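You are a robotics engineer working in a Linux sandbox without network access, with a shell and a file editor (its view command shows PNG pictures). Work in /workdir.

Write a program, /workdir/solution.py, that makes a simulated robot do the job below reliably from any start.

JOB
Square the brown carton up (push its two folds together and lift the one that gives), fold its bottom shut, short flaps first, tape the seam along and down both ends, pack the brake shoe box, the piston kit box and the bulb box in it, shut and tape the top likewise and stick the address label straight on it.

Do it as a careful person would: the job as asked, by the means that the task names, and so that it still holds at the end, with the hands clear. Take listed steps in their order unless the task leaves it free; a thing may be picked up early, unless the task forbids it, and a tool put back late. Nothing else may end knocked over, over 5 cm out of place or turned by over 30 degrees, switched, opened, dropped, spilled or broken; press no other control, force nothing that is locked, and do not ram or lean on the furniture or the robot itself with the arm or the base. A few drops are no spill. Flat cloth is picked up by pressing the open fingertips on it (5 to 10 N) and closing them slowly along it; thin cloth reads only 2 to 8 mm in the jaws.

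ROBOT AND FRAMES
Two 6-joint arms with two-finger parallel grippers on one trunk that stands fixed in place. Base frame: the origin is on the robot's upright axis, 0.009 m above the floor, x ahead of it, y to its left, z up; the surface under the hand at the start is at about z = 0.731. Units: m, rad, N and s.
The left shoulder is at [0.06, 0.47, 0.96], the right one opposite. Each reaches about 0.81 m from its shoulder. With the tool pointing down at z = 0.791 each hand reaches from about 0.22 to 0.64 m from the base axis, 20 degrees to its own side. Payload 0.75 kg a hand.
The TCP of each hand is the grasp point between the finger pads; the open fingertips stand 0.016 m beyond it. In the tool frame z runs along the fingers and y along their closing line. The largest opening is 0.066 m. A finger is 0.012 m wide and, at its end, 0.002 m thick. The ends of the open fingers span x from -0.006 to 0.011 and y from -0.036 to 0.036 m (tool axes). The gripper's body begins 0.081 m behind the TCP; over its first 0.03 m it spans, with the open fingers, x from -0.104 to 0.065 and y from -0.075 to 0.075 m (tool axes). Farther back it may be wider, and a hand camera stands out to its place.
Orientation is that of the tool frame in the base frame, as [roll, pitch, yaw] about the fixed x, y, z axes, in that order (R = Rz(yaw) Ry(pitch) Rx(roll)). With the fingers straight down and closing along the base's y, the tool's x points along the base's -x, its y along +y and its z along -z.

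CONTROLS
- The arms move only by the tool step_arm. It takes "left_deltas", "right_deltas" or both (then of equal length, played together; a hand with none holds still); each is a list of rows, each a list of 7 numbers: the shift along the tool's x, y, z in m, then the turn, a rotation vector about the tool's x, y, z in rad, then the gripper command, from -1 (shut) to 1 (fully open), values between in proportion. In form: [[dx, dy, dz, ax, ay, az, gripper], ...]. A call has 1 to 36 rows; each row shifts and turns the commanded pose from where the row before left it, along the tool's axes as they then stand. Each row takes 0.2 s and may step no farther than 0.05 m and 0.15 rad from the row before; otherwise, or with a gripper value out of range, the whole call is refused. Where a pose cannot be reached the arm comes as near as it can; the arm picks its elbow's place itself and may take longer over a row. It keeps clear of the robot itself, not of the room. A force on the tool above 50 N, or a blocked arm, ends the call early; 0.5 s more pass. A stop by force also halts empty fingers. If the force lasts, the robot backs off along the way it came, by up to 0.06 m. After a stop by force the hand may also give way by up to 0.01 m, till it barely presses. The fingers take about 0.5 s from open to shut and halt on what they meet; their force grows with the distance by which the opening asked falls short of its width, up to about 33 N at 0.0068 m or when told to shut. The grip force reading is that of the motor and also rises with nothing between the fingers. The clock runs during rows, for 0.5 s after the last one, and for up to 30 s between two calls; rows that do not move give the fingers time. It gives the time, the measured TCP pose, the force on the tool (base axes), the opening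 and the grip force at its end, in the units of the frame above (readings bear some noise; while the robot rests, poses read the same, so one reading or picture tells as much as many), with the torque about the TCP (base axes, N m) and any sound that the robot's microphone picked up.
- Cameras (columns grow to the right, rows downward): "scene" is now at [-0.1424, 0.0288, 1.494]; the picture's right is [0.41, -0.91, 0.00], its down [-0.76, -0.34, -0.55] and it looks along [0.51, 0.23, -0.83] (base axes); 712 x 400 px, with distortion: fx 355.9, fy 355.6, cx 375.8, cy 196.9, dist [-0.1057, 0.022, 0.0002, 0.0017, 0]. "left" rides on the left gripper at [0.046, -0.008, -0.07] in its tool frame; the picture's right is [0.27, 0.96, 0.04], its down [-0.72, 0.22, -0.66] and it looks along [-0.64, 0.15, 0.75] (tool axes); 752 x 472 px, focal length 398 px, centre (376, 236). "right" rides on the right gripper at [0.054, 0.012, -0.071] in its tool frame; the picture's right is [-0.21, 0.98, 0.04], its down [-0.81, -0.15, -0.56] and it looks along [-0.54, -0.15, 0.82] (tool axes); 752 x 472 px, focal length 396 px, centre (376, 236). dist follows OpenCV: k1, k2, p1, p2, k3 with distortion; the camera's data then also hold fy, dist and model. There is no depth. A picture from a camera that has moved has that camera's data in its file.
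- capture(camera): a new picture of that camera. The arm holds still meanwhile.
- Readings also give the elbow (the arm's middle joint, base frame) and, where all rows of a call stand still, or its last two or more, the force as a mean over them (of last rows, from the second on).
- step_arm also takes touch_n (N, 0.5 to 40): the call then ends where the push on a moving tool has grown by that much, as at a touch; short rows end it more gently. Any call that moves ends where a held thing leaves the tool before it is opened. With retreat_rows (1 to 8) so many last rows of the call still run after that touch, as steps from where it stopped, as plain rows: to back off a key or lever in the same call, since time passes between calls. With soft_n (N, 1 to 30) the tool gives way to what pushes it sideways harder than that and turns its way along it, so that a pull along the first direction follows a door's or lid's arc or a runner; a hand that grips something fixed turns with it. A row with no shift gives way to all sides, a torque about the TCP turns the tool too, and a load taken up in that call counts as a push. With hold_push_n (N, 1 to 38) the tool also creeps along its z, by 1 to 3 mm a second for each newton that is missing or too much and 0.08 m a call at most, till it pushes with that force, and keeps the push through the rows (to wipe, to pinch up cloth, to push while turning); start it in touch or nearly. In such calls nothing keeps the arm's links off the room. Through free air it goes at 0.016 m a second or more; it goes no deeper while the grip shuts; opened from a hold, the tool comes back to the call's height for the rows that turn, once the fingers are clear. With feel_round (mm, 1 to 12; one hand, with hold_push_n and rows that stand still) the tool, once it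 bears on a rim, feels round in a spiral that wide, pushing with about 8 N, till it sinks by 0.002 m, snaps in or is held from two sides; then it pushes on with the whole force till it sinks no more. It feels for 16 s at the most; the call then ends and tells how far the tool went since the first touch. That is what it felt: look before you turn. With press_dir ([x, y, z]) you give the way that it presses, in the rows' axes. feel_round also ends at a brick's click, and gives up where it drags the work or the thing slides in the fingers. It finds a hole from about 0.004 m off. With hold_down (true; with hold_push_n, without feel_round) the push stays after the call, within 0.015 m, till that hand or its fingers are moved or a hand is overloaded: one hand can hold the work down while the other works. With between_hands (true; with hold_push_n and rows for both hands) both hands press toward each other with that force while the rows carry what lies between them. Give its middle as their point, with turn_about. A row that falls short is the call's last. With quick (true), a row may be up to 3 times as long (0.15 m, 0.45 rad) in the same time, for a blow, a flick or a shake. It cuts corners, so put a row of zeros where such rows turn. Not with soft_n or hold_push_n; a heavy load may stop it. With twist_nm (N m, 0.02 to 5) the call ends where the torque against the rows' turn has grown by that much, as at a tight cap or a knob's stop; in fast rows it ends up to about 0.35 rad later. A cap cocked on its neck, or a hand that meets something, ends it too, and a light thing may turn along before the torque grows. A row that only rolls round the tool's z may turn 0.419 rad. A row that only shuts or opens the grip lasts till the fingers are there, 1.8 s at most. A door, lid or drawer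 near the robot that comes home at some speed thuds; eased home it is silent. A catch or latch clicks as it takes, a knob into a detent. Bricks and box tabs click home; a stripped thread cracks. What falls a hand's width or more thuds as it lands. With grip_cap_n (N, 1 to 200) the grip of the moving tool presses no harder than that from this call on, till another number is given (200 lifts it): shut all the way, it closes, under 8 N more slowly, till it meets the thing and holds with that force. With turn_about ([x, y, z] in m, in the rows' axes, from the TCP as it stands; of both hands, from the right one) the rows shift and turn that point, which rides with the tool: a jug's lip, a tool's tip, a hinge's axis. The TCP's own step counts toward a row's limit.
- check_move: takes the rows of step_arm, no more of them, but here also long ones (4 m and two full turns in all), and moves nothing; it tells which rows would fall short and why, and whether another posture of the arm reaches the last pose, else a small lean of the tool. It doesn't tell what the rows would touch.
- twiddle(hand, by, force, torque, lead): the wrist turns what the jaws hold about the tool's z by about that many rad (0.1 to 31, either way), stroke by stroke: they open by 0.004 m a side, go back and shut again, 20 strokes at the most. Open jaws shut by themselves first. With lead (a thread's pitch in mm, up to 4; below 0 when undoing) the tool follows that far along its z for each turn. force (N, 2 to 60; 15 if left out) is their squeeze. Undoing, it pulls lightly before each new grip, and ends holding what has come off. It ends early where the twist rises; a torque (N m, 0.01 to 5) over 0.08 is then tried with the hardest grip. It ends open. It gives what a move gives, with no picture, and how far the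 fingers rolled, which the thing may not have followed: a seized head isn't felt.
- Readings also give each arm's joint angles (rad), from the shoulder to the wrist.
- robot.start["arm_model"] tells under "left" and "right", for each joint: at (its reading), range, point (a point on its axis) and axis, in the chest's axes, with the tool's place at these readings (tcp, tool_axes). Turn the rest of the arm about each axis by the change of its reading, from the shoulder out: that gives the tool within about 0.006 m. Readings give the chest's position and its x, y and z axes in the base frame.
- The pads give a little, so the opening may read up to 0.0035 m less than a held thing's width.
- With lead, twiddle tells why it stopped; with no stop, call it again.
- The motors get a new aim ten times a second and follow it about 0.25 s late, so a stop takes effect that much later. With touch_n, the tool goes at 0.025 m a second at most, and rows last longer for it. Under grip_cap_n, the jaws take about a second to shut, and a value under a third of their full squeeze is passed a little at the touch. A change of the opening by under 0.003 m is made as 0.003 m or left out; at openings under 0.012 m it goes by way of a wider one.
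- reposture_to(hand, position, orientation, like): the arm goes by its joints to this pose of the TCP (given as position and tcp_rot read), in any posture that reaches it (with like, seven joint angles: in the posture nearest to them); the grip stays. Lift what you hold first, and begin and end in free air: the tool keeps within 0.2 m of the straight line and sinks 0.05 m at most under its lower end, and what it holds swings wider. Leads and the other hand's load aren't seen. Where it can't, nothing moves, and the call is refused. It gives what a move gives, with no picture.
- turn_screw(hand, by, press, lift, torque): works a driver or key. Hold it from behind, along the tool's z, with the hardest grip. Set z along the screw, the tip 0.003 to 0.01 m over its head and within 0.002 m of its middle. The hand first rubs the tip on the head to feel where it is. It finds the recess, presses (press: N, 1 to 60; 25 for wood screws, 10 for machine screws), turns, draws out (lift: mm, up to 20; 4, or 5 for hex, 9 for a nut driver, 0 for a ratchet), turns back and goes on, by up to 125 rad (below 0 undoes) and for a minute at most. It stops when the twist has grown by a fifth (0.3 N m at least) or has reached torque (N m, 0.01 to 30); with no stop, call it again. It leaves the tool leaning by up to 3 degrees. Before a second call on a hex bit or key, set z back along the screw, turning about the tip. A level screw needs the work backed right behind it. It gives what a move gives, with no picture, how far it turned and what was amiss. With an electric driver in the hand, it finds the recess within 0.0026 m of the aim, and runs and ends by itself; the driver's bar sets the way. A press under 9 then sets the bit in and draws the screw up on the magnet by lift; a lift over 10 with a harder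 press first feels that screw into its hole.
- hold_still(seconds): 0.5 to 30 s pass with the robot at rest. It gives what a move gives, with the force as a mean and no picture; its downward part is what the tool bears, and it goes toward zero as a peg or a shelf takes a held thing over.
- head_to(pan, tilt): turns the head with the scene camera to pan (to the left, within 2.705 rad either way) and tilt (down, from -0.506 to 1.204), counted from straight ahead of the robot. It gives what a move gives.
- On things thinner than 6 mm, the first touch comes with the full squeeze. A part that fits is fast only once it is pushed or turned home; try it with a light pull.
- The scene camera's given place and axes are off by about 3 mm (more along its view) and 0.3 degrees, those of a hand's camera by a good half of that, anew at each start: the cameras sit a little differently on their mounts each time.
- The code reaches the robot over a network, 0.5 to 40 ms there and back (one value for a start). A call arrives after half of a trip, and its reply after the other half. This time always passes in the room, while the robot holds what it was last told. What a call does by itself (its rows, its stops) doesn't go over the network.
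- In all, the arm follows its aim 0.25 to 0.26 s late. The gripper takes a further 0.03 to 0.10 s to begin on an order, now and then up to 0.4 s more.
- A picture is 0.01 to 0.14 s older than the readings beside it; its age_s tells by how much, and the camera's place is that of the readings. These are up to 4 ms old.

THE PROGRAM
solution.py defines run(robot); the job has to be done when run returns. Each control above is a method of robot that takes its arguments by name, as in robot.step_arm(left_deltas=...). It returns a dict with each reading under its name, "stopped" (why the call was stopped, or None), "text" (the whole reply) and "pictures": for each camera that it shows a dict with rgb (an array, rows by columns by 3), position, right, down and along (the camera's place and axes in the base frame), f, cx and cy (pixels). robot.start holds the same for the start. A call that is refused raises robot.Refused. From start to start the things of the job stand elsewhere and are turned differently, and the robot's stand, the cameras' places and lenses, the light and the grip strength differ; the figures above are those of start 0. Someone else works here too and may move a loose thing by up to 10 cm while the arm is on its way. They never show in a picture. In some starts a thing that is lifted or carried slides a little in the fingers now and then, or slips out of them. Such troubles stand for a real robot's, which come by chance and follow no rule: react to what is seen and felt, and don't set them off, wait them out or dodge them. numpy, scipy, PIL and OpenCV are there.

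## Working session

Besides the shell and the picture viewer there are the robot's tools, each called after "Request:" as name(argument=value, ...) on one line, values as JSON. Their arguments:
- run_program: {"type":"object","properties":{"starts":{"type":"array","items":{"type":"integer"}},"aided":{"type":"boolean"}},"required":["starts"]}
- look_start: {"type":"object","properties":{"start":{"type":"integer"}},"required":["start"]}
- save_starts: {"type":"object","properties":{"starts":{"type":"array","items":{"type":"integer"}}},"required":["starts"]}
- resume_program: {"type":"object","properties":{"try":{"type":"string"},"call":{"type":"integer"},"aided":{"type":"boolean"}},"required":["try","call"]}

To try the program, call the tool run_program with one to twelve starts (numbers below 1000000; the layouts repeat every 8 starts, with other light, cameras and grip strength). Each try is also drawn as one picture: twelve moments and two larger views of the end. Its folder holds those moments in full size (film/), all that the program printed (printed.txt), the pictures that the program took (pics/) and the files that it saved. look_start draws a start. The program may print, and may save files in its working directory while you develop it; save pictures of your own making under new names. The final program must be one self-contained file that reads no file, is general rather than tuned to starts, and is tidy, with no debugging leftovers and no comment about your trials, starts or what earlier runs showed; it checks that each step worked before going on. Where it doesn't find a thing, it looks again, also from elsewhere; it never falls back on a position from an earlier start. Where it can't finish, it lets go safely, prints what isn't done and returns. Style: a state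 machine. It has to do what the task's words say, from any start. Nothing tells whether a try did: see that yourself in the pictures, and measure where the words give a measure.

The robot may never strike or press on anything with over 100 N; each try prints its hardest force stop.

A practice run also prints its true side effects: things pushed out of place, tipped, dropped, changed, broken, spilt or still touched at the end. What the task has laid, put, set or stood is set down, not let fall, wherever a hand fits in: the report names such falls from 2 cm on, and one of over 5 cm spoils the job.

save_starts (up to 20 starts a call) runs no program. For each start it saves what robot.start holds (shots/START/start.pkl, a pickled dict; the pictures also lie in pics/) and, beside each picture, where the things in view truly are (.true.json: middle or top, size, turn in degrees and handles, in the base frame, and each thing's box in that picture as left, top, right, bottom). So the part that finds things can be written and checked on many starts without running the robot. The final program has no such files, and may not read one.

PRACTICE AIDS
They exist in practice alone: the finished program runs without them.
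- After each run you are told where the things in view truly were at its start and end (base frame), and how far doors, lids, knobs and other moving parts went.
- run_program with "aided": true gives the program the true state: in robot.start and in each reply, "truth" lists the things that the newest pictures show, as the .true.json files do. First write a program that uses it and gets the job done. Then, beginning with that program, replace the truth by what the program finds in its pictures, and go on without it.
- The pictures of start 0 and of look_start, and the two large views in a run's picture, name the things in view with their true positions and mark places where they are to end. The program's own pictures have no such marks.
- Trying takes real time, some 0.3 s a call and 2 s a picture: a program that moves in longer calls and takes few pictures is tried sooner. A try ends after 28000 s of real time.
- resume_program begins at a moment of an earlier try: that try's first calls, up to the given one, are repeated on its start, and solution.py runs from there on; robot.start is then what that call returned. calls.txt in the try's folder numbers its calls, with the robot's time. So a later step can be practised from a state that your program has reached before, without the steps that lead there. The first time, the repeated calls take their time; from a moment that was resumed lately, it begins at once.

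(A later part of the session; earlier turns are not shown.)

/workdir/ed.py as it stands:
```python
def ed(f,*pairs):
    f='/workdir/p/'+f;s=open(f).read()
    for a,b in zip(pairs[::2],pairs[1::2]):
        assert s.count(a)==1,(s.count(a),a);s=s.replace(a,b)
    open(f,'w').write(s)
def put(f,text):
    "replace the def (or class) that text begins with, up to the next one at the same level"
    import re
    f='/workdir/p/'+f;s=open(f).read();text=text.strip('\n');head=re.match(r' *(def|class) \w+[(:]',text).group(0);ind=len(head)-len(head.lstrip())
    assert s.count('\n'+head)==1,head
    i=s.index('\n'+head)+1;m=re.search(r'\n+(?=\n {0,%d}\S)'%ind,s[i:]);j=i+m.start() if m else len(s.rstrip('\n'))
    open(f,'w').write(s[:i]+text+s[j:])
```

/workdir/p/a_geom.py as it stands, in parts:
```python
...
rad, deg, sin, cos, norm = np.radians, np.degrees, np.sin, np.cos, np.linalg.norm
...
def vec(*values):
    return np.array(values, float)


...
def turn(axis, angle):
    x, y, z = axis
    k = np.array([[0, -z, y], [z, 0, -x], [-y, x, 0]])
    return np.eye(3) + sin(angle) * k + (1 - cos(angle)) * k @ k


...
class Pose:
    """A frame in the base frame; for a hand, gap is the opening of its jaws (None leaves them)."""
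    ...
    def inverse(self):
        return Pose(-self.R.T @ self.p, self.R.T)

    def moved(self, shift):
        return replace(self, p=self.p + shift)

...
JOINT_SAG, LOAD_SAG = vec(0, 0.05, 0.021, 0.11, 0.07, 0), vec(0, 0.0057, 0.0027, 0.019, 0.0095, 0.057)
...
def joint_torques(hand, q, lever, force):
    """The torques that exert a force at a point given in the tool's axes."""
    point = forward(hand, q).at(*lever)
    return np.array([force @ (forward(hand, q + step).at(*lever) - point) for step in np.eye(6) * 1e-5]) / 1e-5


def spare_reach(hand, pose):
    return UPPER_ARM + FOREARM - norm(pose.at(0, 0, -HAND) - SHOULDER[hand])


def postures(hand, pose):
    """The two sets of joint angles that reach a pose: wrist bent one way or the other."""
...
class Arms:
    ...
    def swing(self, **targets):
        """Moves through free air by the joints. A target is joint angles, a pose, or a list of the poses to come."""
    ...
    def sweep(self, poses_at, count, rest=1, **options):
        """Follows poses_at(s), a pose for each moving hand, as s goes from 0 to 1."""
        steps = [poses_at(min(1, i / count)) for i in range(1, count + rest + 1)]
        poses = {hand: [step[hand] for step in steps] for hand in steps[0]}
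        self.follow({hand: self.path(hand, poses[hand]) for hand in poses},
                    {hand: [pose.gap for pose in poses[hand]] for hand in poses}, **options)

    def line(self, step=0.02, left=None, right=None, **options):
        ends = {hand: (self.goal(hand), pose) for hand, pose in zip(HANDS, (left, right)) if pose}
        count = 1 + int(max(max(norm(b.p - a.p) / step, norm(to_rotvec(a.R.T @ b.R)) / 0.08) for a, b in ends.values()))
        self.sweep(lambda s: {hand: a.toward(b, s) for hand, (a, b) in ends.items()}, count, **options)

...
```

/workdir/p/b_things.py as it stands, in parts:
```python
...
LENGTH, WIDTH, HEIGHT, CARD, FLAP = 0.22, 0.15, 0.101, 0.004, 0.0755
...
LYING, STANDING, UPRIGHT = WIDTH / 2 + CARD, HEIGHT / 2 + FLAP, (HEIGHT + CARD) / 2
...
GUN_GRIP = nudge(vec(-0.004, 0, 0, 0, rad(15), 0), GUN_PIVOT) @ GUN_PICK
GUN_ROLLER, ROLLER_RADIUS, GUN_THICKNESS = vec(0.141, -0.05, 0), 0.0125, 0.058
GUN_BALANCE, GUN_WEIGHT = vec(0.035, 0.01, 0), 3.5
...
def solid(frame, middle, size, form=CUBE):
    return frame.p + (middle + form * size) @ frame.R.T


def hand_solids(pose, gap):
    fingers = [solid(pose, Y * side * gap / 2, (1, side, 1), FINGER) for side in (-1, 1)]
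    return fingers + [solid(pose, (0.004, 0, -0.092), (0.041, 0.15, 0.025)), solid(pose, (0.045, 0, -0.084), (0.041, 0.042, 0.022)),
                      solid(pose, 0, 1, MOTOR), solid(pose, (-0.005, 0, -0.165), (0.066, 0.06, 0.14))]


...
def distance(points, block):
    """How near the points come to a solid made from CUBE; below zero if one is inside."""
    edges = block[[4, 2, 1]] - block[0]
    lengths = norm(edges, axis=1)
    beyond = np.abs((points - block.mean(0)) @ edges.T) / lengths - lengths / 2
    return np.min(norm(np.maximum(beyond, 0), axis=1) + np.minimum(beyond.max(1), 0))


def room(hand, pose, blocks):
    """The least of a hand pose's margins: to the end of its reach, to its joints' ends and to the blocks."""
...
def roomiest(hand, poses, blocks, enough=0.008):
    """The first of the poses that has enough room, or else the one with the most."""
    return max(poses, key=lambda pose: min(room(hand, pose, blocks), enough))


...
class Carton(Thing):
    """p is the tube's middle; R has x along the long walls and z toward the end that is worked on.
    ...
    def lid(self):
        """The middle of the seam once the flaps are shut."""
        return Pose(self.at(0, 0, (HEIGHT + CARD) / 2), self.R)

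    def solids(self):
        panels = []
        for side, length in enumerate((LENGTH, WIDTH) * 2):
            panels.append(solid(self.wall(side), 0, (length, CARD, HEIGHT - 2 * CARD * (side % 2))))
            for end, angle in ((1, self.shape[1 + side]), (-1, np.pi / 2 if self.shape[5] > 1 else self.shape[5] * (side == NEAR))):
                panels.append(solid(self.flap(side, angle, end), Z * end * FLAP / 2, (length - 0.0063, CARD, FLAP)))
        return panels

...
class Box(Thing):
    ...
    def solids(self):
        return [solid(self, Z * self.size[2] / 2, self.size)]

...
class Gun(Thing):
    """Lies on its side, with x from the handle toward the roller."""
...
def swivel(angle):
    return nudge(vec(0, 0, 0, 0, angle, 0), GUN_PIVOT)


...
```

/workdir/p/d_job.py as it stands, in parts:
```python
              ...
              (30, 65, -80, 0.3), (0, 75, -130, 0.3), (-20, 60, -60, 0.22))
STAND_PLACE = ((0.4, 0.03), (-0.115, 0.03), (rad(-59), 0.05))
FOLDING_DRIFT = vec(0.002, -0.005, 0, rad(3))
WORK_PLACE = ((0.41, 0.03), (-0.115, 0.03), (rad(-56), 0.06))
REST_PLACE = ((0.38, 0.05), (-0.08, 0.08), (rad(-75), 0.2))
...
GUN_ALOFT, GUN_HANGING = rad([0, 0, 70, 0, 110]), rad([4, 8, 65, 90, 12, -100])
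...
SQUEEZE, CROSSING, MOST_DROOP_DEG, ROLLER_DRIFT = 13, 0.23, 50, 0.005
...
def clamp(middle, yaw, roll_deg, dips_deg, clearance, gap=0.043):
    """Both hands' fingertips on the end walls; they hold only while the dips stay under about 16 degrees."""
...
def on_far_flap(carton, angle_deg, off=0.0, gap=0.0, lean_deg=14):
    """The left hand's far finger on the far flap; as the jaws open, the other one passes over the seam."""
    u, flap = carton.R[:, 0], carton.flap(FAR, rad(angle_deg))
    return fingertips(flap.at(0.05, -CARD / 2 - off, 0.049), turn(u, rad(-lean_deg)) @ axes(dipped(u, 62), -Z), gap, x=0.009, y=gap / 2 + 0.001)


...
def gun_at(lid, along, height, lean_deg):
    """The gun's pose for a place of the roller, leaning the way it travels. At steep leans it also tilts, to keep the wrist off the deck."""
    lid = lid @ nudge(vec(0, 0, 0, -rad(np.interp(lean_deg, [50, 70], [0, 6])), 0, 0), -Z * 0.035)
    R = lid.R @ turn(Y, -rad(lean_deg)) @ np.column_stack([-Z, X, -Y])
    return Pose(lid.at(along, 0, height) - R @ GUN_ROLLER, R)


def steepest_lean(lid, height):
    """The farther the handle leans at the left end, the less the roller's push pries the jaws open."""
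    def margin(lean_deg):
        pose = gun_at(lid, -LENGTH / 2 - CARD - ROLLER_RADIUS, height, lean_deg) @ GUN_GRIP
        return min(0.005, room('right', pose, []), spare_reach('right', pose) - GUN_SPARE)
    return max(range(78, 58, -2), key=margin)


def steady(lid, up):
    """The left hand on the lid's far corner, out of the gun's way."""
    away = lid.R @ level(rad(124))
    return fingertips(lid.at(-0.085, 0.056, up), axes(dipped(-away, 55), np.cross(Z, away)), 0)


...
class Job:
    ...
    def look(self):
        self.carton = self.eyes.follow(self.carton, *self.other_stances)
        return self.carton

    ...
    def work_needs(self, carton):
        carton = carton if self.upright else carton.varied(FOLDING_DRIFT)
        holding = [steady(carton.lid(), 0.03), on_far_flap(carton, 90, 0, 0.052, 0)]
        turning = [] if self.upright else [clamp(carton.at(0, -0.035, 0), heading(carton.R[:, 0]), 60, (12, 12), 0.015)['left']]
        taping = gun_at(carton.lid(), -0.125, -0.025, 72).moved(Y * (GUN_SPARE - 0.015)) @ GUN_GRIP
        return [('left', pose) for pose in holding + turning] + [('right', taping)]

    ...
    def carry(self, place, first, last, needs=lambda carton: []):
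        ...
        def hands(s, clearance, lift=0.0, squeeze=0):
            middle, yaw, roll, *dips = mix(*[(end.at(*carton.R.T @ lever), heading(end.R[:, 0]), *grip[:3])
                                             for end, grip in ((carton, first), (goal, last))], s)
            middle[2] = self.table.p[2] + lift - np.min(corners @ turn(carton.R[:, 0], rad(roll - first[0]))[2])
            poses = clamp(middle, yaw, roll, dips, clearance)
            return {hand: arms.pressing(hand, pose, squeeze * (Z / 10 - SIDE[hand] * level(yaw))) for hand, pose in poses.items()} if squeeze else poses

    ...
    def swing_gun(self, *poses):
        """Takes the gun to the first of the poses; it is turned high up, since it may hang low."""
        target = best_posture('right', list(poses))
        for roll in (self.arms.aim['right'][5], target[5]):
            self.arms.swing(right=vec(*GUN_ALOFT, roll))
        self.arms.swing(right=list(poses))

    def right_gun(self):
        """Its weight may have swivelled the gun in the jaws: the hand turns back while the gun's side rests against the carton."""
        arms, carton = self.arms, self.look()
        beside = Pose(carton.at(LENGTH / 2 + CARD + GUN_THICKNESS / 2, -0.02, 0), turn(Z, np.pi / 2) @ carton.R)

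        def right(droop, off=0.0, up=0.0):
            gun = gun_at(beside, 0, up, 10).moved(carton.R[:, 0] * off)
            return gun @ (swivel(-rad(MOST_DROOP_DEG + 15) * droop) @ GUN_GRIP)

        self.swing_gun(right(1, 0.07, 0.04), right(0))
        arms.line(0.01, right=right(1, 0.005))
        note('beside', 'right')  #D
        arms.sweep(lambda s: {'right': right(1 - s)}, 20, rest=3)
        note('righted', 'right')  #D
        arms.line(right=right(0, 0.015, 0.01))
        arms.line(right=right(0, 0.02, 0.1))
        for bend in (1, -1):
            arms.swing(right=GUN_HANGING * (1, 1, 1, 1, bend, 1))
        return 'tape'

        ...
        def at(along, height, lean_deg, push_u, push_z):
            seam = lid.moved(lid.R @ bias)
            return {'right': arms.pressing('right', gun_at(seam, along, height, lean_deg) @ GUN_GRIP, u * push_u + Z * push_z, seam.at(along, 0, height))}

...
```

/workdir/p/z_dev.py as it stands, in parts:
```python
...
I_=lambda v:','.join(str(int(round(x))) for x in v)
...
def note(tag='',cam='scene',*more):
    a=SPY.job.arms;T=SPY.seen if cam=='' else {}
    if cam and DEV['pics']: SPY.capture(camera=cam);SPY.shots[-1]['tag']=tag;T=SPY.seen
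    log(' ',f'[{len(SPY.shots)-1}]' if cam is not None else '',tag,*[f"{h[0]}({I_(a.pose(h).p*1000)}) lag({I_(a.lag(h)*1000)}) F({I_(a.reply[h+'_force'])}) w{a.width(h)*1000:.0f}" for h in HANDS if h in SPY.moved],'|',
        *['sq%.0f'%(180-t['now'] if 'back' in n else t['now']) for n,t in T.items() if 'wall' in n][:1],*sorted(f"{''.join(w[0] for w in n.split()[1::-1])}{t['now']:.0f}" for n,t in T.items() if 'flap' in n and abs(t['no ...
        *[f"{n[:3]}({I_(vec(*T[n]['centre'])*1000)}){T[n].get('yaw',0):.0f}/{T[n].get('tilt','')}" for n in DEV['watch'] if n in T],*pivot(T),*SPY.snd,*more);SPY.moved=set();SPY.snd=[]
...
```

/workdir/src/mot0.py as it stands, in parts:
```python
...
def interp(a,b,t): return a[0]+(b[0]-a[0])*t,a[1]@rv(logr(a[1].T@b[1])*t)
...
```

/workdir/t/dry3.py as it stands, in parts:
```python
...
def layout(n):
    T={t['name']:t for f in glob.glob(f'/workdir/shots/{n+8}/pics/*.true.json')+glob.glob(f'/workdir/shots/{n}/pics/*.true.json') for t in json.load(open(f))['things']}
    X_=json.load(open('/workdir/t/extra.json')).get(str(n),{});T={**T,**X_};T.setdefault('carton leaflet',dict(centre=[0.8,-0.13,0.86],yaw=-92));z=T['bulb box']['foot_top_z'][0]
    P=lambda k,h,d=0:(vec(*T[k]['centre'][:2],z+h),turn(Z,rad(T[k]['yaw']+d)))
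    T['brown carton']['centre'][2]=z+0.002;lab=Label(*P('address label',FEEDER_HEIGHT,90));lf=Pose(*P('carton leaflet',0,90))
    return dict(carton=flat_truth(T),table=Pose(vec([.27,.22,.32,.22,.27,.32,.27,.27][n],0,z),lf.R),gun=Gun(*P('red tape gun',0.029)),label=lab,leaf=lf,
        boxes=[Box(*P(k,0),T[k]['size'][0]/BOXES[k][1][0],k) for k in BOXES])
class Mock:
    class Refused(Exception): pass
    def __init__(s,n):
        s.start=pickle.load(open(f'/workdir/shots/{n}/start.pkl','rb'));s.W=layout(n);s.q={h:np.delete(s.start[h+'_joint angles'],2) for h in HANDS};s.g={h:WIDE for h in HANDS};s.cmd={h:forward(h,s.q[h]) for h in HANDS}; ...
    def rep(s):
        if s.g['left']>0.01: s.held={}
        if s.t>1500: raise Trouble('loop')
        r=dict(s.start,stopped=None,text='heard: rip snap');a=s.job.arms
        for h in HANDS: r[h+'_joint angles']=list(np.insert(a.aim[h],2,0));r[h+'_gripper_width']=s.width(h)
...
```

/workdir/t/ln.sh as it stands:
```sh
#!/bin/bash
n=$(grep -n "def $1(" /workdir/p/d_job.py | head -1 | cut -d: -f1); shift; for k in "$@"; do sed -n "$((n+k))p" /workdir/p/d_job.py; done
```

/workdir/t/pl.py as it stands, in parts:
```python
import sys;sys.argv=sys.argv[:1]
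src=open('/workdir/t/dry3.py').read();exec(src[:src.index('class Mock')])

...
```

```bash
cd /workdir && export OPENBLAS_NUM_THREADS=1 && cat t/q2.py | head -8; cat > /tmp/e.py <<'E'
exec(open('/workdir/t/h.py').read())
def tau(q): return -(joint_torques('right',q,(0,0,-0.14),Z)*JOINT_SAG+LOAD_SAG*joint_torques('right',q,GUN_GRIP.inverse().at(*GUN_BALANCE),Z*GUN_WEIGHT))[1]
def info(P):
    s=spare_reach('right',P)
    if s<=0: return f'[{s*1000:.0f}]'
    q=max(postures('right',P),key=joint_room);return f'[{s*1000:.0f} t{tau(q)*1000:.1f} q5 {deg(q[4]):.0f}]'
for x,y,yaw,z in ((.39,-.08,-58,.735+STANDING),(.402,-.12,-56,.735+STANDING),(.412,-.12,-59,.735+STANDING),(.428,-.105,-52,.735+STANDING),(.39,-.12,-56,.735+STANDING),(.41,-.115,-56,.735+UPRIGHT),(.43,-.125,-59,.735+UPRIGHT)):
    carton=Carton(vec(x,y,z),turn(Z,rad(yaw)),rad([90]*6))
    beside = Pose(carton.at(LENGTH / 2 + CARD + GUN_THICKNESS / 2, -0.02, 0), turn(Z, np.pi / 2) @ carton.R)
    def right(droop, off=0.0, up=0.0):
        gun = gun_at(beside, 0, up, 10).moved(carton.R[:, 0] * off)
        return gun @ (swivel(-rad(MOST_DROOP_DEG + 15) * droop) @ GUN_GRIP)
    print(x,y,yaw,round(z,2),*[info(right(*k)) for k in ((1,.07,.04),(.5,),(0,),(0,.02,.1))],'end',info(gun_at(carton.lid(),-.137,-.013,72)@GUN_GRIP),'start',info(gun_at(carton.lid(),.146,-.041,-58)@GUN_GRIP))
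E
python3 /tmp/e.py
```

```text
exec(open('/workdir/t/h.py').read())
def tau(h,q,gun):
    P=forward(h,q);rad_=level(SIDE[h]*q[0]);x=lambda p:(p-SHOULDER[h])@rad_
    e=UPPER_ARM*sin(q[1]+ELBOW_CRANK);w=x(P.at(0,0,-HAND))
    return 9.8*(1.3*e/2+1.0*(e+w)/2+0.6*w+0.7*x(P.at(0,0,-0.12))+gun*0.35*x(P.at(*GUN_GRIP.inverse().at(*GUN_BALANCE))))
if __name__=='__main__':
  for r in sorted(sum((glob.glob(f'/workdir/runs/{a}*') for a in sys.argv[1:]),[])):
    tr=pickle.load(open(r+'/saves.pkl','rb'))[1];out=r[-11:]
0.39 -0.08 -58 0.86 [50 t33.5 q5 103] [95 t32.9 q5 101] [102 t33.3 q5 116] [71 t33.5 q5 116] end [59 t41.4 q5 44] start [263 t29.6 q5 -69]
0.402 -0.12 -56 0.86 [36 t34.4 q5 109] [81 t33.4 q5 108] [87 t33.7 q5 122] [55 t34.1 q5 121] end [108 t38.3 q5 45] start [241 t30.7 q5 -68]
0.412 -0.12 -59 0.86 [41 t34.0 q5 107] [86 t33.2 q5 106] [93 t33.5 q5 120] [61 t33.9 q5 119] end [91 t39.4 q5 45] start [249 t30.3 q5 -69]
0.428 -0.105 -52 0.86 [-7] [35 t36.7 q5 113] [38 t36.9 q5 122] [8 t37.4 q5 119] end [113 t38.5 q5 42] start [190 t34.2 q5 -62]
0.39 -0.12 -56 0.86 [46 t33.5 q5 108] [92 t32.6 q5 107] [99 t32.9 q5 122] [66 t33.3 q5 121] end [109 t38.1 q5 47] start [253 t29.9 q5 -70]
0.41 -0.115 -56 0.79 [63 t35.0 q5 99] [92 t34.1 q5 104] [83 t34.3 q5 121] [65 t34.7 q5 122] end [103 t38.8 q5 49] start [221 t31.3 q5 -76]
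0.43 -0.125 -59 0.79 [60 t35.2 q5 98] [89 t34.3 q5 103] [80 t34.6 q5 121] [63 t35.0 q5 122] end [94 t39.4 q5 48] start [219 t31.5 q5 -75]
```

```bash
cd /workdir && export OPENBLAS_NUM_THREADS=1 && cat > /tmp/e.py <<'E'
import sys;sys.argv=['x']
src=open('/workdir/t/dry3.py').read();exec(src[:src.index('class Mock')]);exec(open('/workdir/t/q2.py').read().split('\n',1)[1].split("if __name__")[0])
LF=[layout(n) for n in range(8)]
def leaf(W): lf=W['leaf'];return solid(Pose(lf.at(-0.096,0,0)+Z*(0.735-lf.p[2]),lf.R@turn(Y,rad(36))),Z*0.163,(0.004,0.42,0.327))
for z in (.725,.745):
  for x,y,yaw in ((.40,-.115,-56),(.41,-.115,-56),(.42,-.115,-56),(.41,-.125,-59),(.42,-.125,-59),(.43,-.125,-59),(.41,-.135,-61)):
    c=Carton(vec(x,y,z+UPRIGHT),turn(Z,rad(yaw)),rad([90]*6));lid=c.lid();g=gun_at(lid.moved(Z*(.735-z)),.1265+.018,-.041,-58);G=np.vstack(Gun(g.p,g.R).solids()+hand_solids(g@GUN_GRIP,0.02))
    print(z,x,y,yaw,'lean',[steepest_lean(lid,h) for h in (-.013,-.031,-.05)],'leaf',I_([distance(G,leaf(W))*1000 for W in LF]),'left',I_([1000*room('left',p,[]) for p in (steady(lid,.03),on_far_flap(c,90,0,.052,0))]))
for x,y,yaw in ((.40,-.12,-56),(.41,-.12,-59),(.42,-.11,-53),(.39,-.12,-59),(.40,-.12,-59)):
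    c=Carton(vec(x,y,.735+STANDING),turn(Z,rad(yaw)),rad([90]*6))
    print(x,y,yaw,[(I_([deg(max(postures('right',P['right']),key=joint_room)[4]),1000*room('left',P['left'],[])])) for P in (clamp(c.at(0,-.03,up),rad(yaw),60,(d,d),cl) for up,d,cl in ((0,12,0),(0,12,.012),(.1,12,.04),(.1,25,.04),(.05,25,.04)))])
E
python3 /tmp/e.py
```

```text
0.725 0.4 -0.115 -56 lean [68, 62, 60] leaf 20,82,84,89,26,88,16,17 left 56,60
0.725 0.41 -0.115 -56 lean [70, 64, 60] leaf 12,77,75,83,18,79,9,9 left 48,55
0.725 0.42 -0.115 -56 lean [72, 66, 60] leaf 4,72,66,78,10,70,1,1 left 41,50
0.725 0.41 -0.125 -59 lean [72, 66, 60] leaf 19,95,92,102,25,96,15,15 left 32,47
0.725 0.42 -0.125 -59 lean [72, 68, 62] leaf 11,90,83,97,17,87,7,8 left 24,42
0.725 0.43 -0.125 -59 lean [78, 78, 70] leaf 3,86,74,92,8,78,-1,0 left 17,37
0.725 0.41 -0.135 -61 lean [72, 68, 62] leaf 23,110,105,116,33,110,18,19 left 18,38
0.745 0.4 -0.115 -56 lean [76, 70, 62] leaf 20,82,84,89,26,88,16,17 left 52,58
0.745 0.41 -0.115 -56 lean [76, 70, 64] leaf 12,77,75,83,18,79,9,9 left 45,53
0.745 0.42 -0.115 -56 lean [76, 72, 66] leaf 4,72,66,78,10,70,1,1 left 38,48
0.745 0.41 -0.125 -59 lean [76, 72, 66] leaf 19,95,92,102,25,96,15,15 left 29,44
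0.745 0.42 -0.125 -59 lean [78, 72, 68] leaf 11,90,83,97,17,87,7,8 left 21,39
0.745 0.43 -0.125 -59 lean [78, 78, 76] leaf 3,86,74,92,8,78,-1,0 left 14,34
0.745 0.41 -0.135 -61 lean [78, 72, 68] leaf 23,110,105,116,33,110,18,19 left 15,36
0.4 -0.12 -56 ['98,6', '99,4', '105,61', '-92,69', '-90,21']
0.41 -0.12 -59 ['96,8', '97,8', '103,69', '-90,74', '-88,28']
0.42 -0.11 -53 ['101,6', '102,6', '108,64', '-95,72', '-93,24']
0.39 -0.12 -59 ['95,6', '96,4', '102,61', '-90,69', '-88,21']
0.4 -0.12 -59 ['95,7', '96,6', '103,64', '-90,71', '-88,23']
```

```bash
cd /workdir && export OPENBLAS_NUM_THREADS=1 && cat > /tmp/e.py <<'E'
from ed import *
ed('d_job.py',"WORK_PLACE = ((0.41, 0.03), (-0.115, 0.03), (rad(-56), 0.06))","WORK_PLACE = ((0.4, 0.018), (-0.12, 0.03), (rad(-59), 0.03))",
"STAND_PLACE = ((0.4, 0.03),","STAND_PLACE = ((0.395, 0.021),",
"""def steepest_lean(""",'''def gun_beside(carton, droop, off=0.0, up=0.0):
    """The right hand with the gun's side against the carton's right end, if the gun droops by that share of the most it can."""
    wall = Pose(carton.at(LENGTH / 2 + CARD + GUN_THICKNESS / 2 + off, -0.02, 0), turn(Z, np.pi / 2) @ carton.R)
    return gun_at(wall, 0, up, 10) @ swivel(-rad(MOST_DROOP_DEG + 15) * droop) @ GUN_GRIP


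def steepest_lean(''',
"[('right', taping)]","[('right', taping), ('right', gun_beside(carton, 1, 0.055, 0.03))]",
"""            poses = clamp(middle, yaw, roll, dips, clearance)
""","""            poses = clamp(middle, yaw, roll, np.add(dips, np.interp(lift, [0.03, 0.1], [0, 13])), clearance)
""")
put('d_job.py','''    def right_gun(self):
        """Its weight may have swivelled the gun in the jaws: the hand turns back while the gun's side rests against the carton."""
        arms, carton = self.arms, self.look()
        self.swing_gun(gun_beside(carton, 1, 0.055, 0.03), gun_beside(carton, 0))
        arms.line(0.01, right=gun_beside(carton, 1, 0.005))
        note('beside', 'right')  #D
        arms.sweep(lambda s: {'right': gun_beside(carton, 1 - s)}, 20, rest=3)
        note('righted', 'right')  #D
        arms.line(right=gun_beside(carton, 0, 0.015, 0.01))
        arms.line(right=gun_beside(carton, 0, 0.02, 0.1))
        for bend in (1, -1):
            arms.swing(right=GUN_HANGING * (1, 1, 1, 1, bend, 1))
        return 'tape'
''')
E
python3 - < /tmp/e.py; time python3 t/dry3.py -t 1 2>&1 | grep -v "r.f-table"| cut -c1-260
```

```text
L0 t=968 views 18 (409,-115,-62) (380,-53,-86) (300,-60,-80) (418,-130,-61)
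  place_box^: l.cam-flap 0@24, l.motor-flap -0@19
  tape^: r.GUN-l.cam -1@59
L1 t=986 views 20 (416,-105,-59) (380,-53,-86) (333,-40,-90) (418,-100,-57)
  square: l.q6 -2@56, l.jump -12@59
  right_gun: r.reach -9@5
  place_box^: l.cam-flap 0@19, l.motor-flap -0@19
  shift^: r.cam-gun -1@33
  tape^: r.GUN-l.cam -0@59
L2 t=989 views 18 (409,-115,-62) (397,-80,-86) (367,-20,-90) (418,-130,-61)
  place_box^: l.cam-flap 0@19, l.motor-flap 0@19
  pick_box^: l.f-feeder 1@19
  tape^: r.GUN-l.cam -1@59
L3 t=972 views 20 (409,-115,-62) (397,-80,-86) (350,-40,-100) (412,-90,-57)
  place_box^: l.cam-flap 0@19
  shift^: r.q6 0@23
L4 t=987 views 16 (416,-105,-59) (380,-80,-86) (300,-60,-90) (418,-120,-59)
  square: r.f-gun -3@41
  right_gun: r.reach -7@5
  place_box^: l.cam-flap 0@19, l.motor-flap -0@19
  pick_box^: l.reach -2@14
L5 t=1010 views 18 (416,-105,-59) (380,-80,-86) (367,-40,-90) (418,-110,-57)
  right_gun: r.reach -8@5
  place_box^: l.motor-flap -0@19, l.cam-flap 0@17
L6 t=993 views 16 (409,-115,-62) (380,-107,-86) (317,-40,-80) (418,-130,-61)
  square: l.q2 -0@54, l.cam-bul 1@58
  place_box^: l.cam-flap 0@17
  pick_box^: l.reach 0@19
L7 t=980 views 16 (409,-115,-62) (380,-80,-86) (300,-80,-90) (418,-130,-61)
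  square: l.cam-pis 1@58
  place_box^: l.cam-flap 0@24, l.motor-flap -0@19
  shift^: r.q6 -1@23
  tape^: r.GUN-l.cam -1@59
real	1m29.769s
user	2m56.300s
sys	0m0.802s
```

```bash
cd /workdir && export OPENBLAS_NUM_THREADS=1 && cat > /tmp/e.py <<'E'
from ed import *
ed('d_job.py',"lid.at(-0.085, 0.056, up)","lid.at(-0.085, 0.06, up)",
"        self.swing_gun(gun_beside(carton, 1, 0.055, 0.03), gun_beside(carton, 0))","        self.swing_gun(roomiest('right', [gun_beside(carton, 1, off, 0.03) for off in (0.06, 0.045, 0.03)], []), gun_beside(carton, 0))")
E
python3 - < /tmp/e.py; cp -r p old/p115; ./mk2 -t 3 -q
```

```text
(no output)
```

Request:
run_program(starts=[32,35,37,38,39,41], aided=true)

```text
start 32: the program ran to its end; ended at 1085 s after 537 calls; force stops 0; side effects: none; picture: runs/115_start32/film.png
truly, at the start (base frame, m): brown carton middle [0.451, -0.077, 0.733], turned -102.0 degrees; brake shoe box middle [0.369, 0.165, 0.751], turned -101.0 degrees; brown carton inside top [0.407, -0.068, 0.81], turned -102.0 degrees; piston kit box middle [0.481, 0.194, 0.752], turned -119.0 degrees; bulb box middle [0.538, 0.12, 0.749], turned -104.0 degrees; address label middle [0.648, 0.126, 0.806], turned -102.0 degrees; brown carton back bottom flap middle [0.333, -0.205, 0.742], turned to 0.0 degrees (shut 90.0, open 0.0); brown carton front bottom flap middle [0.364, -0.059, 0.733], turned to 0.0 degrees (shut 90.0, open 0.0); brown carton left bottom flap middle [0.375, -0.025, 0.74], turned to 0.0 degrees (shut 90.0, open 0.0); brown carton back wall middle [0.42, -0.224, 0.742], turned to 178.0 degrees (shut 90.0, open 0.0); brown carton left wall middle [0.459, -0.043, 0.74], turned to 2.0 degrees (shut 90.0, open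 0.0); brown carton back top flap middle [0.506, -0.243, 0.742], turned to 0.0 degrees (shut 90.0, open 0.0); brown carton front top flap middle [0.538, -0.096, 0.733], turned to 0.0 degrees (shut 90.0, open 0.0); brown carton left top flap middle [0.542, -0.061, 0.74], turned to 0.0 degrees (shut 90.0, open 0.0); red tape gun middle [0.403, -0.457, 0.76], turned -69.0 degrees; carton leaflet middle [0.722, -0.213, 0.864], turned -102.0 degrees
truly, at the end (base frame, m): address label middle [0.417, -0.128, 0.836], turned -148.0 degrees; brown carton back top flap middle [0.386, -0.149, 0.834], turned to 90.2 degrees (shut 90.0, open 0.0); brown carton right top flap middle [0.458, -0.191, 0.83], turned to 90.0 degrees (shut 90.0, open 0.0); brown carton back wall middle [0.354, -0.17, 0.783], turned to 90.5 degrees (shut 90.0, open 0.0); brown carton right wall middle [0.478, -0.224, 0.783], turned to 89.5 degrees (shut 90.0, open 0.0); red tape gun middle [0.405, -0.455, 0.76], turned -69.0 degrees; brown carton front top flap middle [0.452, -0.108, 0.834], turned to 90.3 degrees (shut 90.0, open 0.0); brown carton left top flap middle [0.38, -0.066, 0.83], turned to 90.0 degrees (shut 90.0, open 0.0)
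truly, parts that move: brown carton back bottom flap turns from 90 (shut) to 0 (open) degrees: 0 at the start, 0 to 90.3 on the way, 90 at the end; brown carton front bottom flap turns from 90 (shut) to 0 (open) degrees: 0 at the start, 0 to 90.3 on the way, 90 at the end; brown carton left bottom flap turns from 90 (shut) to 0 (open) degrees: 0 at the start, 0 to 129 on the way, 89.8 at the end; brown carton back wall turns from 90 (shut) to 0 (open) degrees: 178 at the start, 45 to 178 on the way, 90.5 at the end; brown carton left wall turns from 90 (shut) to 0 (open) degrees: 2 at the start, 2 to 135 on the way, 89.5 at the end; brown carton back top flap turns from 90 (shut) to 0 (open) degrees: 0 at the start, -2.2 to 90.3 on the way, 90.2 at the end; brown carton front top flap turns from 90 (shut) to 0 (open) degrees: 0 at the start, -1.4 to 90.3 on the way, 90.3 at the end; brown carton left top flap turns from 90 (shut) to 0 (open) degrees: 0 at the start, 0 to 121.9 on the way, 90 at the end

start 35: the program ran to its end; ended at 1102 s after 545 calls; force stops 0; side effects: none; picture: runs/115_start35/film.png
truly, at the start (base frame, m): brown carton middle [0.428, 0.043, 0.735], turned -87.0 degrees; brake shoe box middle [0.302, 0.265, 0.755], turned -77.0 degrees; brown carton inside top [0.383, 0.041, 0.811], turned -87.0 degrees; piston kit box middle [0.388, 0.317, 0.757], turned -77.0 degrees; bulb box middle [0.465, 0.276, 0.753], turned -92.0 degrees; address label middle [0.573, 0.283, 0.808], turned -82.0 degrees; brown carton front bottom flap middle [0.339, 0.038, 0.735], turned to 0.0 degrees (shut 90.0, open 0.0); brown carton back bottom flap middle [0.348, -0.111, 0.744], turned to 0.0 degrees (shut 90.0, open 0.0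); brown carton left bottom flap middle [0.341, 0.074, 0.741], turned to 0.0 degrees (shut 90.0, open 0.0); brown carton back wall middle [0.436, -0.106, 0.744], turned to 178.0 degrees (shut 90.0, open 0.0); brown carton left wall middle [0.426, 0.078, 0.741], turned to 2.0 degrees (shut 90.0, open 0.0); brown carton front top flap middle [0.517, 0.048, 0.735], turned to 0.0 degrees (shut 90.0, open 0.0); brown carton back top flap middle [0.525, -0.101, 0.744], turned to 0.0 degrees (shut 90.0, open 0.0); brown carton left top flap middle [0.511, 0.083, 0.741], turned to 0.0 degrees (shut 90.0, open 0.0); label feeder middle [0.598, 0.287, 0.77], turned -82.0 degrees; carton leaflet middle [0.701, -0.019, 0.866], turned -90.0 degrees
truly, at the end (base frame, m): address label middle [0.402, -0.081, 0.838], turned -144.0 degrees; brown carton right top flap middle [0.445, -0.142, 0.832], turned to 90.0 degrees (shut 90.0, open 0.0); brown carton back top flap middle [0.371, -0.105, 0.836], turned to 90.2 degrees (shut 90.0, open 0.0); brown carton back wall middle [0.34, -0.127, 0.785], turned to 90.6 degrees (shut 90.0, open 0.0); brown carton right wall middle [0.467, -0.173, 0.785], turned to 89.4 degrees (shut 90.0, open 0.0); red tape gun middle [0.507, -0.353, 0.762], turned -6.0 degrees; brown carton front top flap middle [0.434, -0.058, 0.836], turned to 90.3 degrees (shut 90.0, open 0.0); brown carton left top flap middle [0.36, -0.021, 0.832], turned to 90.0 degrees (shut 90.0, open 0.0)
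truly, parts that move: brown carton front bottom flap turns from 90 (shut) to 0 (open) degrees: 0 at the start, 0 to 90.3 on the way, 90 at the end; brown carton back bottom flap turns from 90 (shut) to 0 (open) degrees: 0 at the start, 0 to 90.3 on the way, 90 at the end; brown carton left bottom flap turns from 90 (shut) to 0 (open) degrees: 0 at the start, 0 to 132.4 on the way, 89.9 at the end; brown carton back wall turns from 90 (shut) to 0 (open) degrees: 178 at the start, 45 to 178 on the way, 90.6 at the end; brown carton left wall turns from 90 (shut) to 0 (open) degrees: 2 at the start, 2 to 135 on the way, 89.4 at the end; brown carton front top flap turns from 90 (shut) to 0 (open) degrees: 0 at the start, -1.3 to 90.3 on the way, 90.3 at the end; brown carton back top flap turns from 90 (shut) to 0 (open) degrees: 0 at the start, -1.6 to 90.3 on the way, 90.2 at the end; brown carton left top flap turns from 90 (shut) to 0 (open) degrees: 0 at the start, 0 to 121.7 on the way, 90 at the end

start 37: the program ran to its end; ended at 485 s after 235 calls; force stops 1, the hardest at 50 N; side effects: pa carton back bottom is still touched; pa carton front bottom is still touched; picture: runs/115_start37/film.png
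truly, at the start (base frame, m): brown carton middle [0.446, -0.056, 0.748], turned -101.0 degrees; brake shoe box middle [0.664, 0.099, 0.766], turned 97.0 degrees; brown carton inside top [0.402, -0.047, 0.825], turned -101.0 degrees; piston kit box middle [0.432, 0.139, 0.768], turned 97.0 degrees; bulb box middle [0.569, 0.195, 0.764], turned -89.0 degrees; address label middle [0.741, 0.217, 0.822], turned -128.0 degrees; brown carton back bottom flap middle [0.329, -0.185, 0.757], turned to 0.0 degrees (shut 90.0, open 0.0); brown carton back wall middle [0.416, -0.203, 0.757], turned to 178.0 degrees (shut 90.0, open 0.0); brown carton front bottom flap middle [0.359, -0.038, 0.748], turned to 0.0 degrees (shut 90.0, open 0.0); brown carton left bottom flap middle [0.369, -0.005, 0.755], turned to 0.0 degrees (shut 90.0, open 0.0); brown carton left wall middle [0.453, -0.022, 0.755], turned to 2.0 degrees (shut 90.0, open 0.0); brown carton back top flap middle [0.503, -0.22, 0.757], turned to 0.0 degrees (shut 90.0, open 0.0); brown carton front top flap middle [0.533, -0.074, 0.748], turned to 0.0 degrees (shut 90.0, open 0.0); brown carton left top flap middle [0.536, -0.038, 0.755], turned to 0.0 degrees (shut 90.0, open 0.0); red tape gun middle [0.481, -0.432, 0.776], turned 28.0 degrees
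truly, at the end (base frame, m): brown carton middle [0.351, -0.153, 0.873], turned -49.0 degrees; brake shoe box middle [0.664, 0.099, 0.766], turned 97.0 degrees; brown carton inside top [0.409, -0.103, 0.918], turned -49.0 degrees; piston kit box middle [0.432, 0.139, 0.768], turned 97.0 degrees; bulb box middle [0.569, 0.195, 0.764], turned -89.0 degrees; brown carton front bottom flap middle [0.38, -0.128, 0.923], turned to 90.3 degrees (shut 90.0, open 0.0); brown carton back bottom flap middle [0.442, -0.076, 0.941], turned to 63.7 degrees (shut 90.0, open 0.0); brown carton right bottom flap middle [0.458, -0.159, 0.92], turned to 90.0 degrees (shut 90.0, open 0.0); brown carton left bottom flap middle [0.361, -0.048, 0.92], turned to 90.0 degrees (shut 90.0, open 0.0); brown carton back wall middle [0.468, -0.054, 0.873], turned to 90.6 degrees (shut 90.0, open 0.0); brown carton left wall middle [0.336, -0.019, 0.873], turned to 89.4 degrees (shut 90.0, open 0.0); brown carton front top flap middle [0.351, -0.154, 0.784], turned to -0.1 degrees (shut 90.0, open 0.0); brown carton back top flap middle [0.468, -0.054, 0.784], turned to 0.3 degrees (shut 90.0, open 0.0); brown carton left top flap middle [0.336, -0.019, 0.788], turned to -0.0 degrees (shut 90.0, open 0.0); red tape gun middle [0.478, -0.437, 0.776], turned 27.0 degrees; carton leaflet middle [0.795, -0.138, 0.879], turned -98.0 degrees
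truly, parts that move: brown carton back bottom flap turns from 90 (shut) to 0 (open) degrees: 0 at the start, 0 to 90.3 on the way, 63.7 at the end; brown carton back wall turns from 90 (shut) to 0 (open) degrees: 178 at the start, 45 to 178 on the way, 90.6 at the end; brown carton front bottom flap turns from 90 (shut) to 0 (open) degrees: 0 at the start, 0 to 90.3 on the way, 90.3 at the end; brown carton left bottom flap turns from 90 (shut) to 0 (open) degrees: 0 at the start, 0 to 131.4 on the way, 90 at the end; brown carton left wall turns from 90 (shut) to 0 (open) degrees: 2 at the start, 2 to 135 on the way, 89.4 at the end; brown carton back top flap turns from 90 (shut) to 0 (open) degrees: 0 at the start, -1.7 to 0.4 on the way, 0.3 at the end; brown carton front top flap turns from 90 (shut) to 0 (open) degrees: 0 at the start, -0.2 to 3 on the way, -0.1 at the end; brown carton left top flap turns from 90 (shut) to 0 (open) degrees: 0 at the start, 0 to 0 on the way, -0 at the end
right_gun: stopped in row 4 (right hand): the force on the tool passed its limit at 50 N (the readings are from after the stop); the commanded pose is now the measured one
hold_flaps: the long flaps have not come down on the short ones
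hold_flaps: the long flaps have not come down on the short ones
hold_flaps: the long flaps have not come down on the short ones

start 38: the program ran to its end; ended at 1117 s after 549 calls; force stops 0; side effects: none; picture: runs/115_start38/film.png
truly, at the start (base frame, m): brown carton middle [0.451, -0.105, 0.737], turned -105.0 degrees; brake shoe box middle [0.476, 0.147, 0.758], turned 62.0 degrees; brown carton inside top [0.408, -0.094, 0.814], turned -105.0 degrees; piston kit box middle [0.391, 0.169, 0.759], turned 65.0 degrees; bulb box middle [0.555, 0.093, 0.756], turned -115.0 degrees; address label middle [0.657, 0.089, 0.81], turned -105.0 degrees; brown carton back bottom flap middle [0.327, -0.227, 0.746], turned to 0.0 degrees (shut 90.0, open 0.0); brown carton front bottom flap middle [0.365, -0.082, 0.737], turned to 0.0 degrees (shut 90.0, open 0.0); brown carton left bottom flap middle [0.378, -0.049, 0.744], turned to 0.0 degrees (shut 90.0, open 0.0); brown carton back wall middle [0.413, -0.25, 0.746], turned to 178.0 degrees (shut 90.0, open 0.0); brown carton left wall middle [0.46, -0.071, 0.744], turned to 2.0 degrees (shut 90.0, open 0.0); brown carton back top flap middle [0.499, -0.272, 0.746], turned to 0.0 degrees (shut 90.0, open 0.0); brown carton front top flap middle [0.537, -0.127, 0.737], turned to 0.0 degrees (shut 90.0, open 0.0); brown carton left top flap middle [0.542, -0.092, 0.744], turned to 0.0 degrees (shut 90.0, open 0.0); label feeder middle [0.682, 0.083, 0.773], turned -105.0 degrees; red tape gun middle [0.411, -0.477, 0.764], turned -29.0 degrees
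truly, at the end (base frame, m): brown carton middle [0.48, -0.092, 0.788], turned -59.0 degrees; address label middle [0.411, -0.132, 0.84], turned -149.0 degrees; brown carton back top flap middle [0.382, -0.152, 0.838], turned to 90.2 degrees (shut 90.0, open 0.0); brown carton right top flap middle [0.453, -0.195, 0.834], turned to 90.0 degrees (shut 90.0, open 0.0); brown carton back wall middle [0.349, -0.172, 0.788], turned to 90.4 degrees (shut 90.0, open 0.0); brown carton right wall middle [0.472, -0.227, 0.788], turned to 89.6 degrees (shut 90.0, open 0.0); brown carton front top flap middle [0.448, -0.111, 0.838], turned to 90.3 degrees (shut 90.0, open 0.0); red tape gun middle [0.404, -0.476, 0.764], turned -28.0 degrees; brown carton left top flap middle [0.377, -0.068, 0.834], turned to 90.0 degrees (shut 90.0, open 0.0)
truly, parts that move: brown carton back bottom flap turns from 90 (shut) to 0 (open) degrees: 0 at the start, -1.5 to 90.3 on the way, 90 at the end; brown carton front bottom flap turns from 90 (shut) to 0 (open) degrees: 0 at the start, -0.3 to 90.3 on the way, 90 at the end; brown carton left bottom flap turns from 90 (shut) to 0 (open) degrees: 0 at the start, 0 to 130.2 on the way, 89.8 at the end; brown carton back wall turns from 90 (shut) to 0 (open) degrees: 178 at the start, 45.1 to 178 on the way, 90.4 at the end; brown carton left wall turns from 90 (shut) to 0 (open) degrees: 2 at the start, 2 to 134.9 on the way, 89.6 at the end; brown carton back top flap turns from 90 (shut) to 0 (open) degrees: 0 at the start, -1.7 to 90.3 on the way, 90.2 at the end; brown carton front top flap turns from 90 (shut) to 0 (open) degrees: 0 at the start, -0.7 to 90.3 on the way, 90.3 at the end; brown carton left top flap turns from 90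 (shut) to 0 (open) degrees: 0 at the start, 0 to 121.4 on the way, 90 at the end

start 39: the program ran to its end; ended at 274 s after 144 calls; force stops 1, the hardest at 50 N; side effects: pa gun is still touched; picture: runs/115_start39/film.png
truly, at the start (base frame, m): brown carton middle [0.45, -0.101, 0.735], turned -104.0 degrees; brake shoe box middle [0.383, 0.111, 0.753], turned -89.0 degrees; brown carton inside top [0.406, -0.091, 0.812], turned -104.0 degrees; piston kit box middle [0.535, 0.115, 0.755], turned 61.0 degrees; bulb box middle [0.459, 0.134, 0.751], turned 67.0 degrees; address label middle [0.654, 0.095, 0.808], turned -104.0 degrees; brown carton left bottom flap middle [0.376, -0.047, 0.742], turned to 0.0 degrees (shut 90.0, open 0.0); brown carton back bottom flap middle [0.327, -0.225, 0.744], turned to 0.0 degrees (shut 90.0, open 0.0); brown carton left wall middle [0.458, -0.067, 0.742], turned to 2.0 degrees (shut 90.0, open 0.0); brown carton back wall middle [0.413, -0.247, 0.744], turned to 178.0 degrees (shut 90.0, open 0.0); brown carton front bottom flap middle [0.363, -0.08, 0.735], turned to 0.0 degrees (shut 90.0, open 0.0); label feeder middle [0.679, 0.088, 0.771], turned -104.0 degrees; brown carton left top flap middle [0.54, -0.088, 0.742], turned to 0.0 degrees (shut 90.0, open 0.0); brown carton back top flap middle [0.499, -0.269, 0.744], turned to 0.0 degrees (shut 90.0, open 0.0); brown carton front top flap middle [0.536, -0.123, 0.735], turned to 0.0 degrees (shut 90.0, open 0.0)
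truly, at the end (base frame, m): brake shoe box middle [0.383, 0.111, 0.753], turned -89.0 degrees; brown carton inside top [0.35, -0.196, 0.813], turned -90.0 degrees; piston kit box middle [0.535, 0.115, 0.755], turned 61.0 degrees; bulb box middle [0.459, 0.134, 0.751], turned 67.0 degrees; address label middle [0.654, 0.095, 0.808], turned -104.0 degrees; red tape gun middle [0.437, -0.504, 0.762], turned -115.0 degrees; brown carton left wall middle [0.395, -0.16, 0.743], turned to 2.0 degrees (shut 90.0, open 0.0); brown carton right wall middle [0.395, -0.38, 0.737], turned to 2.0 degrees (shut 90.0, open 0.0); brown carton left top flap middle [0.48, -0.16, 0.743], turned to 0.0 degrees (shut 90.0, open 0.0); brown carton right top flap middle [0.48, -0.38, 0.737], turned to 0.2 degrees (shut 90.0, open 0.0); brown carton left bottom flap middle [0.31, -0.16, 0.743], turned to 0.0 degrees (shut 90.0, open 0.0); brown carton back wall middle [0.395, -0.345, 0.744], turned to 178.0 degrees (shut 90.0, open 0.0); brown carton right bottom flap middle [0.31, -0.38, 0.737], turned to 0.3 degrees (shut 90.0, open 0.0); brown carton back top flap middle [0.484, -0.345, 0.743], turned to 0.2 degrees (shut 90.0, open 0.0); brown carton front top flap middle [0.484, -0.195, 0.736], turned to 0.3 degrees (shut 90.0, open 0.0); brown carton front bottom flap middle [0.306, -0.195, 0.736], turned to 0.1 degrees (shut 90.0, open 0.0)
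truly, parts that move: brown carton left bottom flap turns from 90 (shut) to 0 (open) degrees: 0 at the start, 0 to 0 on the way, 0 at the end; brown carton back bottom flap turns from 90 (shut) to 0 (open) degrees: 0 at the start, 0 to 0.1 on the way, 0.1 at the end; brown carton left wall turns from 90 (shut) to 0 (open) degrees: 2 at the start, 2 to 2.1 on the way, 2 at the end; brown carton back wall turns from 90 (shut) to 0 (open) degrees: 178 at the start, 177.9 to 178 on the way, 178 at the end; brown carton front bottom flap turns from 90 (shut) to 0 (open) degrees: 0 at the start, 0 to 0.1 on the way, 0.1 at the end; brown carton left top flap turns from 90 (shut) to 0 (open) degrees: 0 at the start, 0 to 0 on the way, 0 at the end; brown carton back top flap turns from 90 (shut) to 0 (open) degrees: 0 at the start, 0 to 0.2 on the way, 0.2 at the end; brown carton front top flap turns from 90 (shut) to 0 (open) degrees: 0 at the start, 0 to 0.4 on the way, 0.3 at the end
square: the carton has sprung back
square: the carton has sprung back
square: the carton has sprung back
square: stopped in row 10 (right hand): the force on the tool passed its limit at 50 N (the readings are from after the stop); the commanded pose is now the measured one

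start 41: the program ran to its end; ended at 1147 s after 566 calls; force stops 0; side effects: none; picture: runs/115_start41/film.png
truly, at the start (base frame, m): brake shoe box middle [0.297, 0.317, 0.769], turned -70.0 degrees; brown carton inside top [0.302, 0.033, 0.827], turned -64.0 degrees; piston kit box middle [0.38, 0.297, 0.77], turned -79.0 degrees; bulb box middle [0.448, 0.305, 0.767], turned -91.0 degrees; address label middle [0.546, 0.308, 0.824], turned -106.0 degrees; brown carton front bottom flap middle [0.262, 0.014, 0.75], turned to 0.0 degrees (shut 90.0, open 0.0); brown carton left bottom flap middle [0.25, 0.047, 0.757], turned to 0.0 degrees (shut 90.0, open 0.0); brown carton back bottom flap middle [0.328, -0.121, 0.759], turned to 0.0 degrees (shut 90.0, open 0.0); brown carton left wall middle [0.326, 0.084, 0.757], turned to 2.0 degrees (shut 90.0, open 0.0); brown carton back wall middle [0.408, -0.082, 0.759], turned to 178.0 degrees (shut 90.0, open 0.0); brown carton left top flap middle [0.403, 0.122, 0.757], turned to 0.0 degrees (shut 90.0, open 0.0); brown carton front top flap middle [0.422, 0.092, 0.75], turned to 0.0 degrees (shut 90.0, open 0.0); brown carton back top flap middle [0.488, -0.042, 0.759], turned to 0.0 degrees (shut 90.0, open 0.0); label feeder middle [0.571, 0.301, 0.786], turned -106.0 degrees; carton leaflet middle [0.689, -0.02, 0.881], turned -89.0 degrees; red tape gun middle [0.474, -0.348, 0.777], turned 41.0 degrees
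truly, at the end (base frame, m): address label middle [0.407, -0.084, 0.853], turned -145.0 degrees; brown carton right top flap middle [0.449, -0.144, 0.848], turned to 90.0 degrees (shut 90.0, open 0.0); brown carton back top flap middle [0.376, -0.105, 0.851], turned to 90.2 degrees (shut 90.0, open 0.0); red tape gun middle [0.469, -0.354, 0.777], turned 42.0 degrees; brown carton right wall middle [0.47, -0.175, 0.801], turned to 89.8 degrees (shut 90.0, open 0.0); brown carton back wall middle [0.344, -0.126, 0.801], turned to 90.2 degrees (shut 90.0, open 0.0); brown carton front top flap middle [0.439, -0.061, 0.851], turned to 90.3 degrees (shut 90.0, open 0.0); label feeder middle [0.571, 0.301, 0.786], turned -106.0 degrees; brown carton left top flap middle [0.366, -0.022, 0.848], turned to 90.0 degrees (shut 90.0, open 0.0)
truly, parts that move: brown carton front bottom flap turns from 90 (shut) to 0 (open) degrees: 0 at the start, -0.4 to 90.3 on the way, 90 at the end; brown carton left bottom flap turns from 90 (shut) to 0 (open) degrees: 0 at the start, -0.1 to 129.5 on the way, 89.8 at the end; brown carton back bottom flap turns from 90 (shut) to 0 (open) degrees: 0 at the start, -0.4 to 90.3 on the way, 90 at the end; brown carton left wall turns from 90 (shut) to 0 (open) degrees: 2 at the start, 2 to 135 on the way, 89.8 at the end; brown carton back wall turns from 90 (shut) to 0 (open) degrees: 178 at the start, 45 to 178 on the way, 90.2 at the end; brown carton left top flap turns from 90 (shut) to 0 (open) degrees: 0 at the start, 0 to 122 on the way, 90 at the end; brown carton front top flap turns from 90 (shut) to 0 (open) degrees: 0 at the start, -0.4 to 90.3 on the way, 90.3 at the end; brown carton back top flap turns from 90 (shut)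 to 0 (open) degrees: 0 at the start, -2.2 to 90.3 on the way, 90.2 at the end
pick_box: stopped in row 6 (left hand): the held thing left the tool; the commanded pose is now the measured one
```

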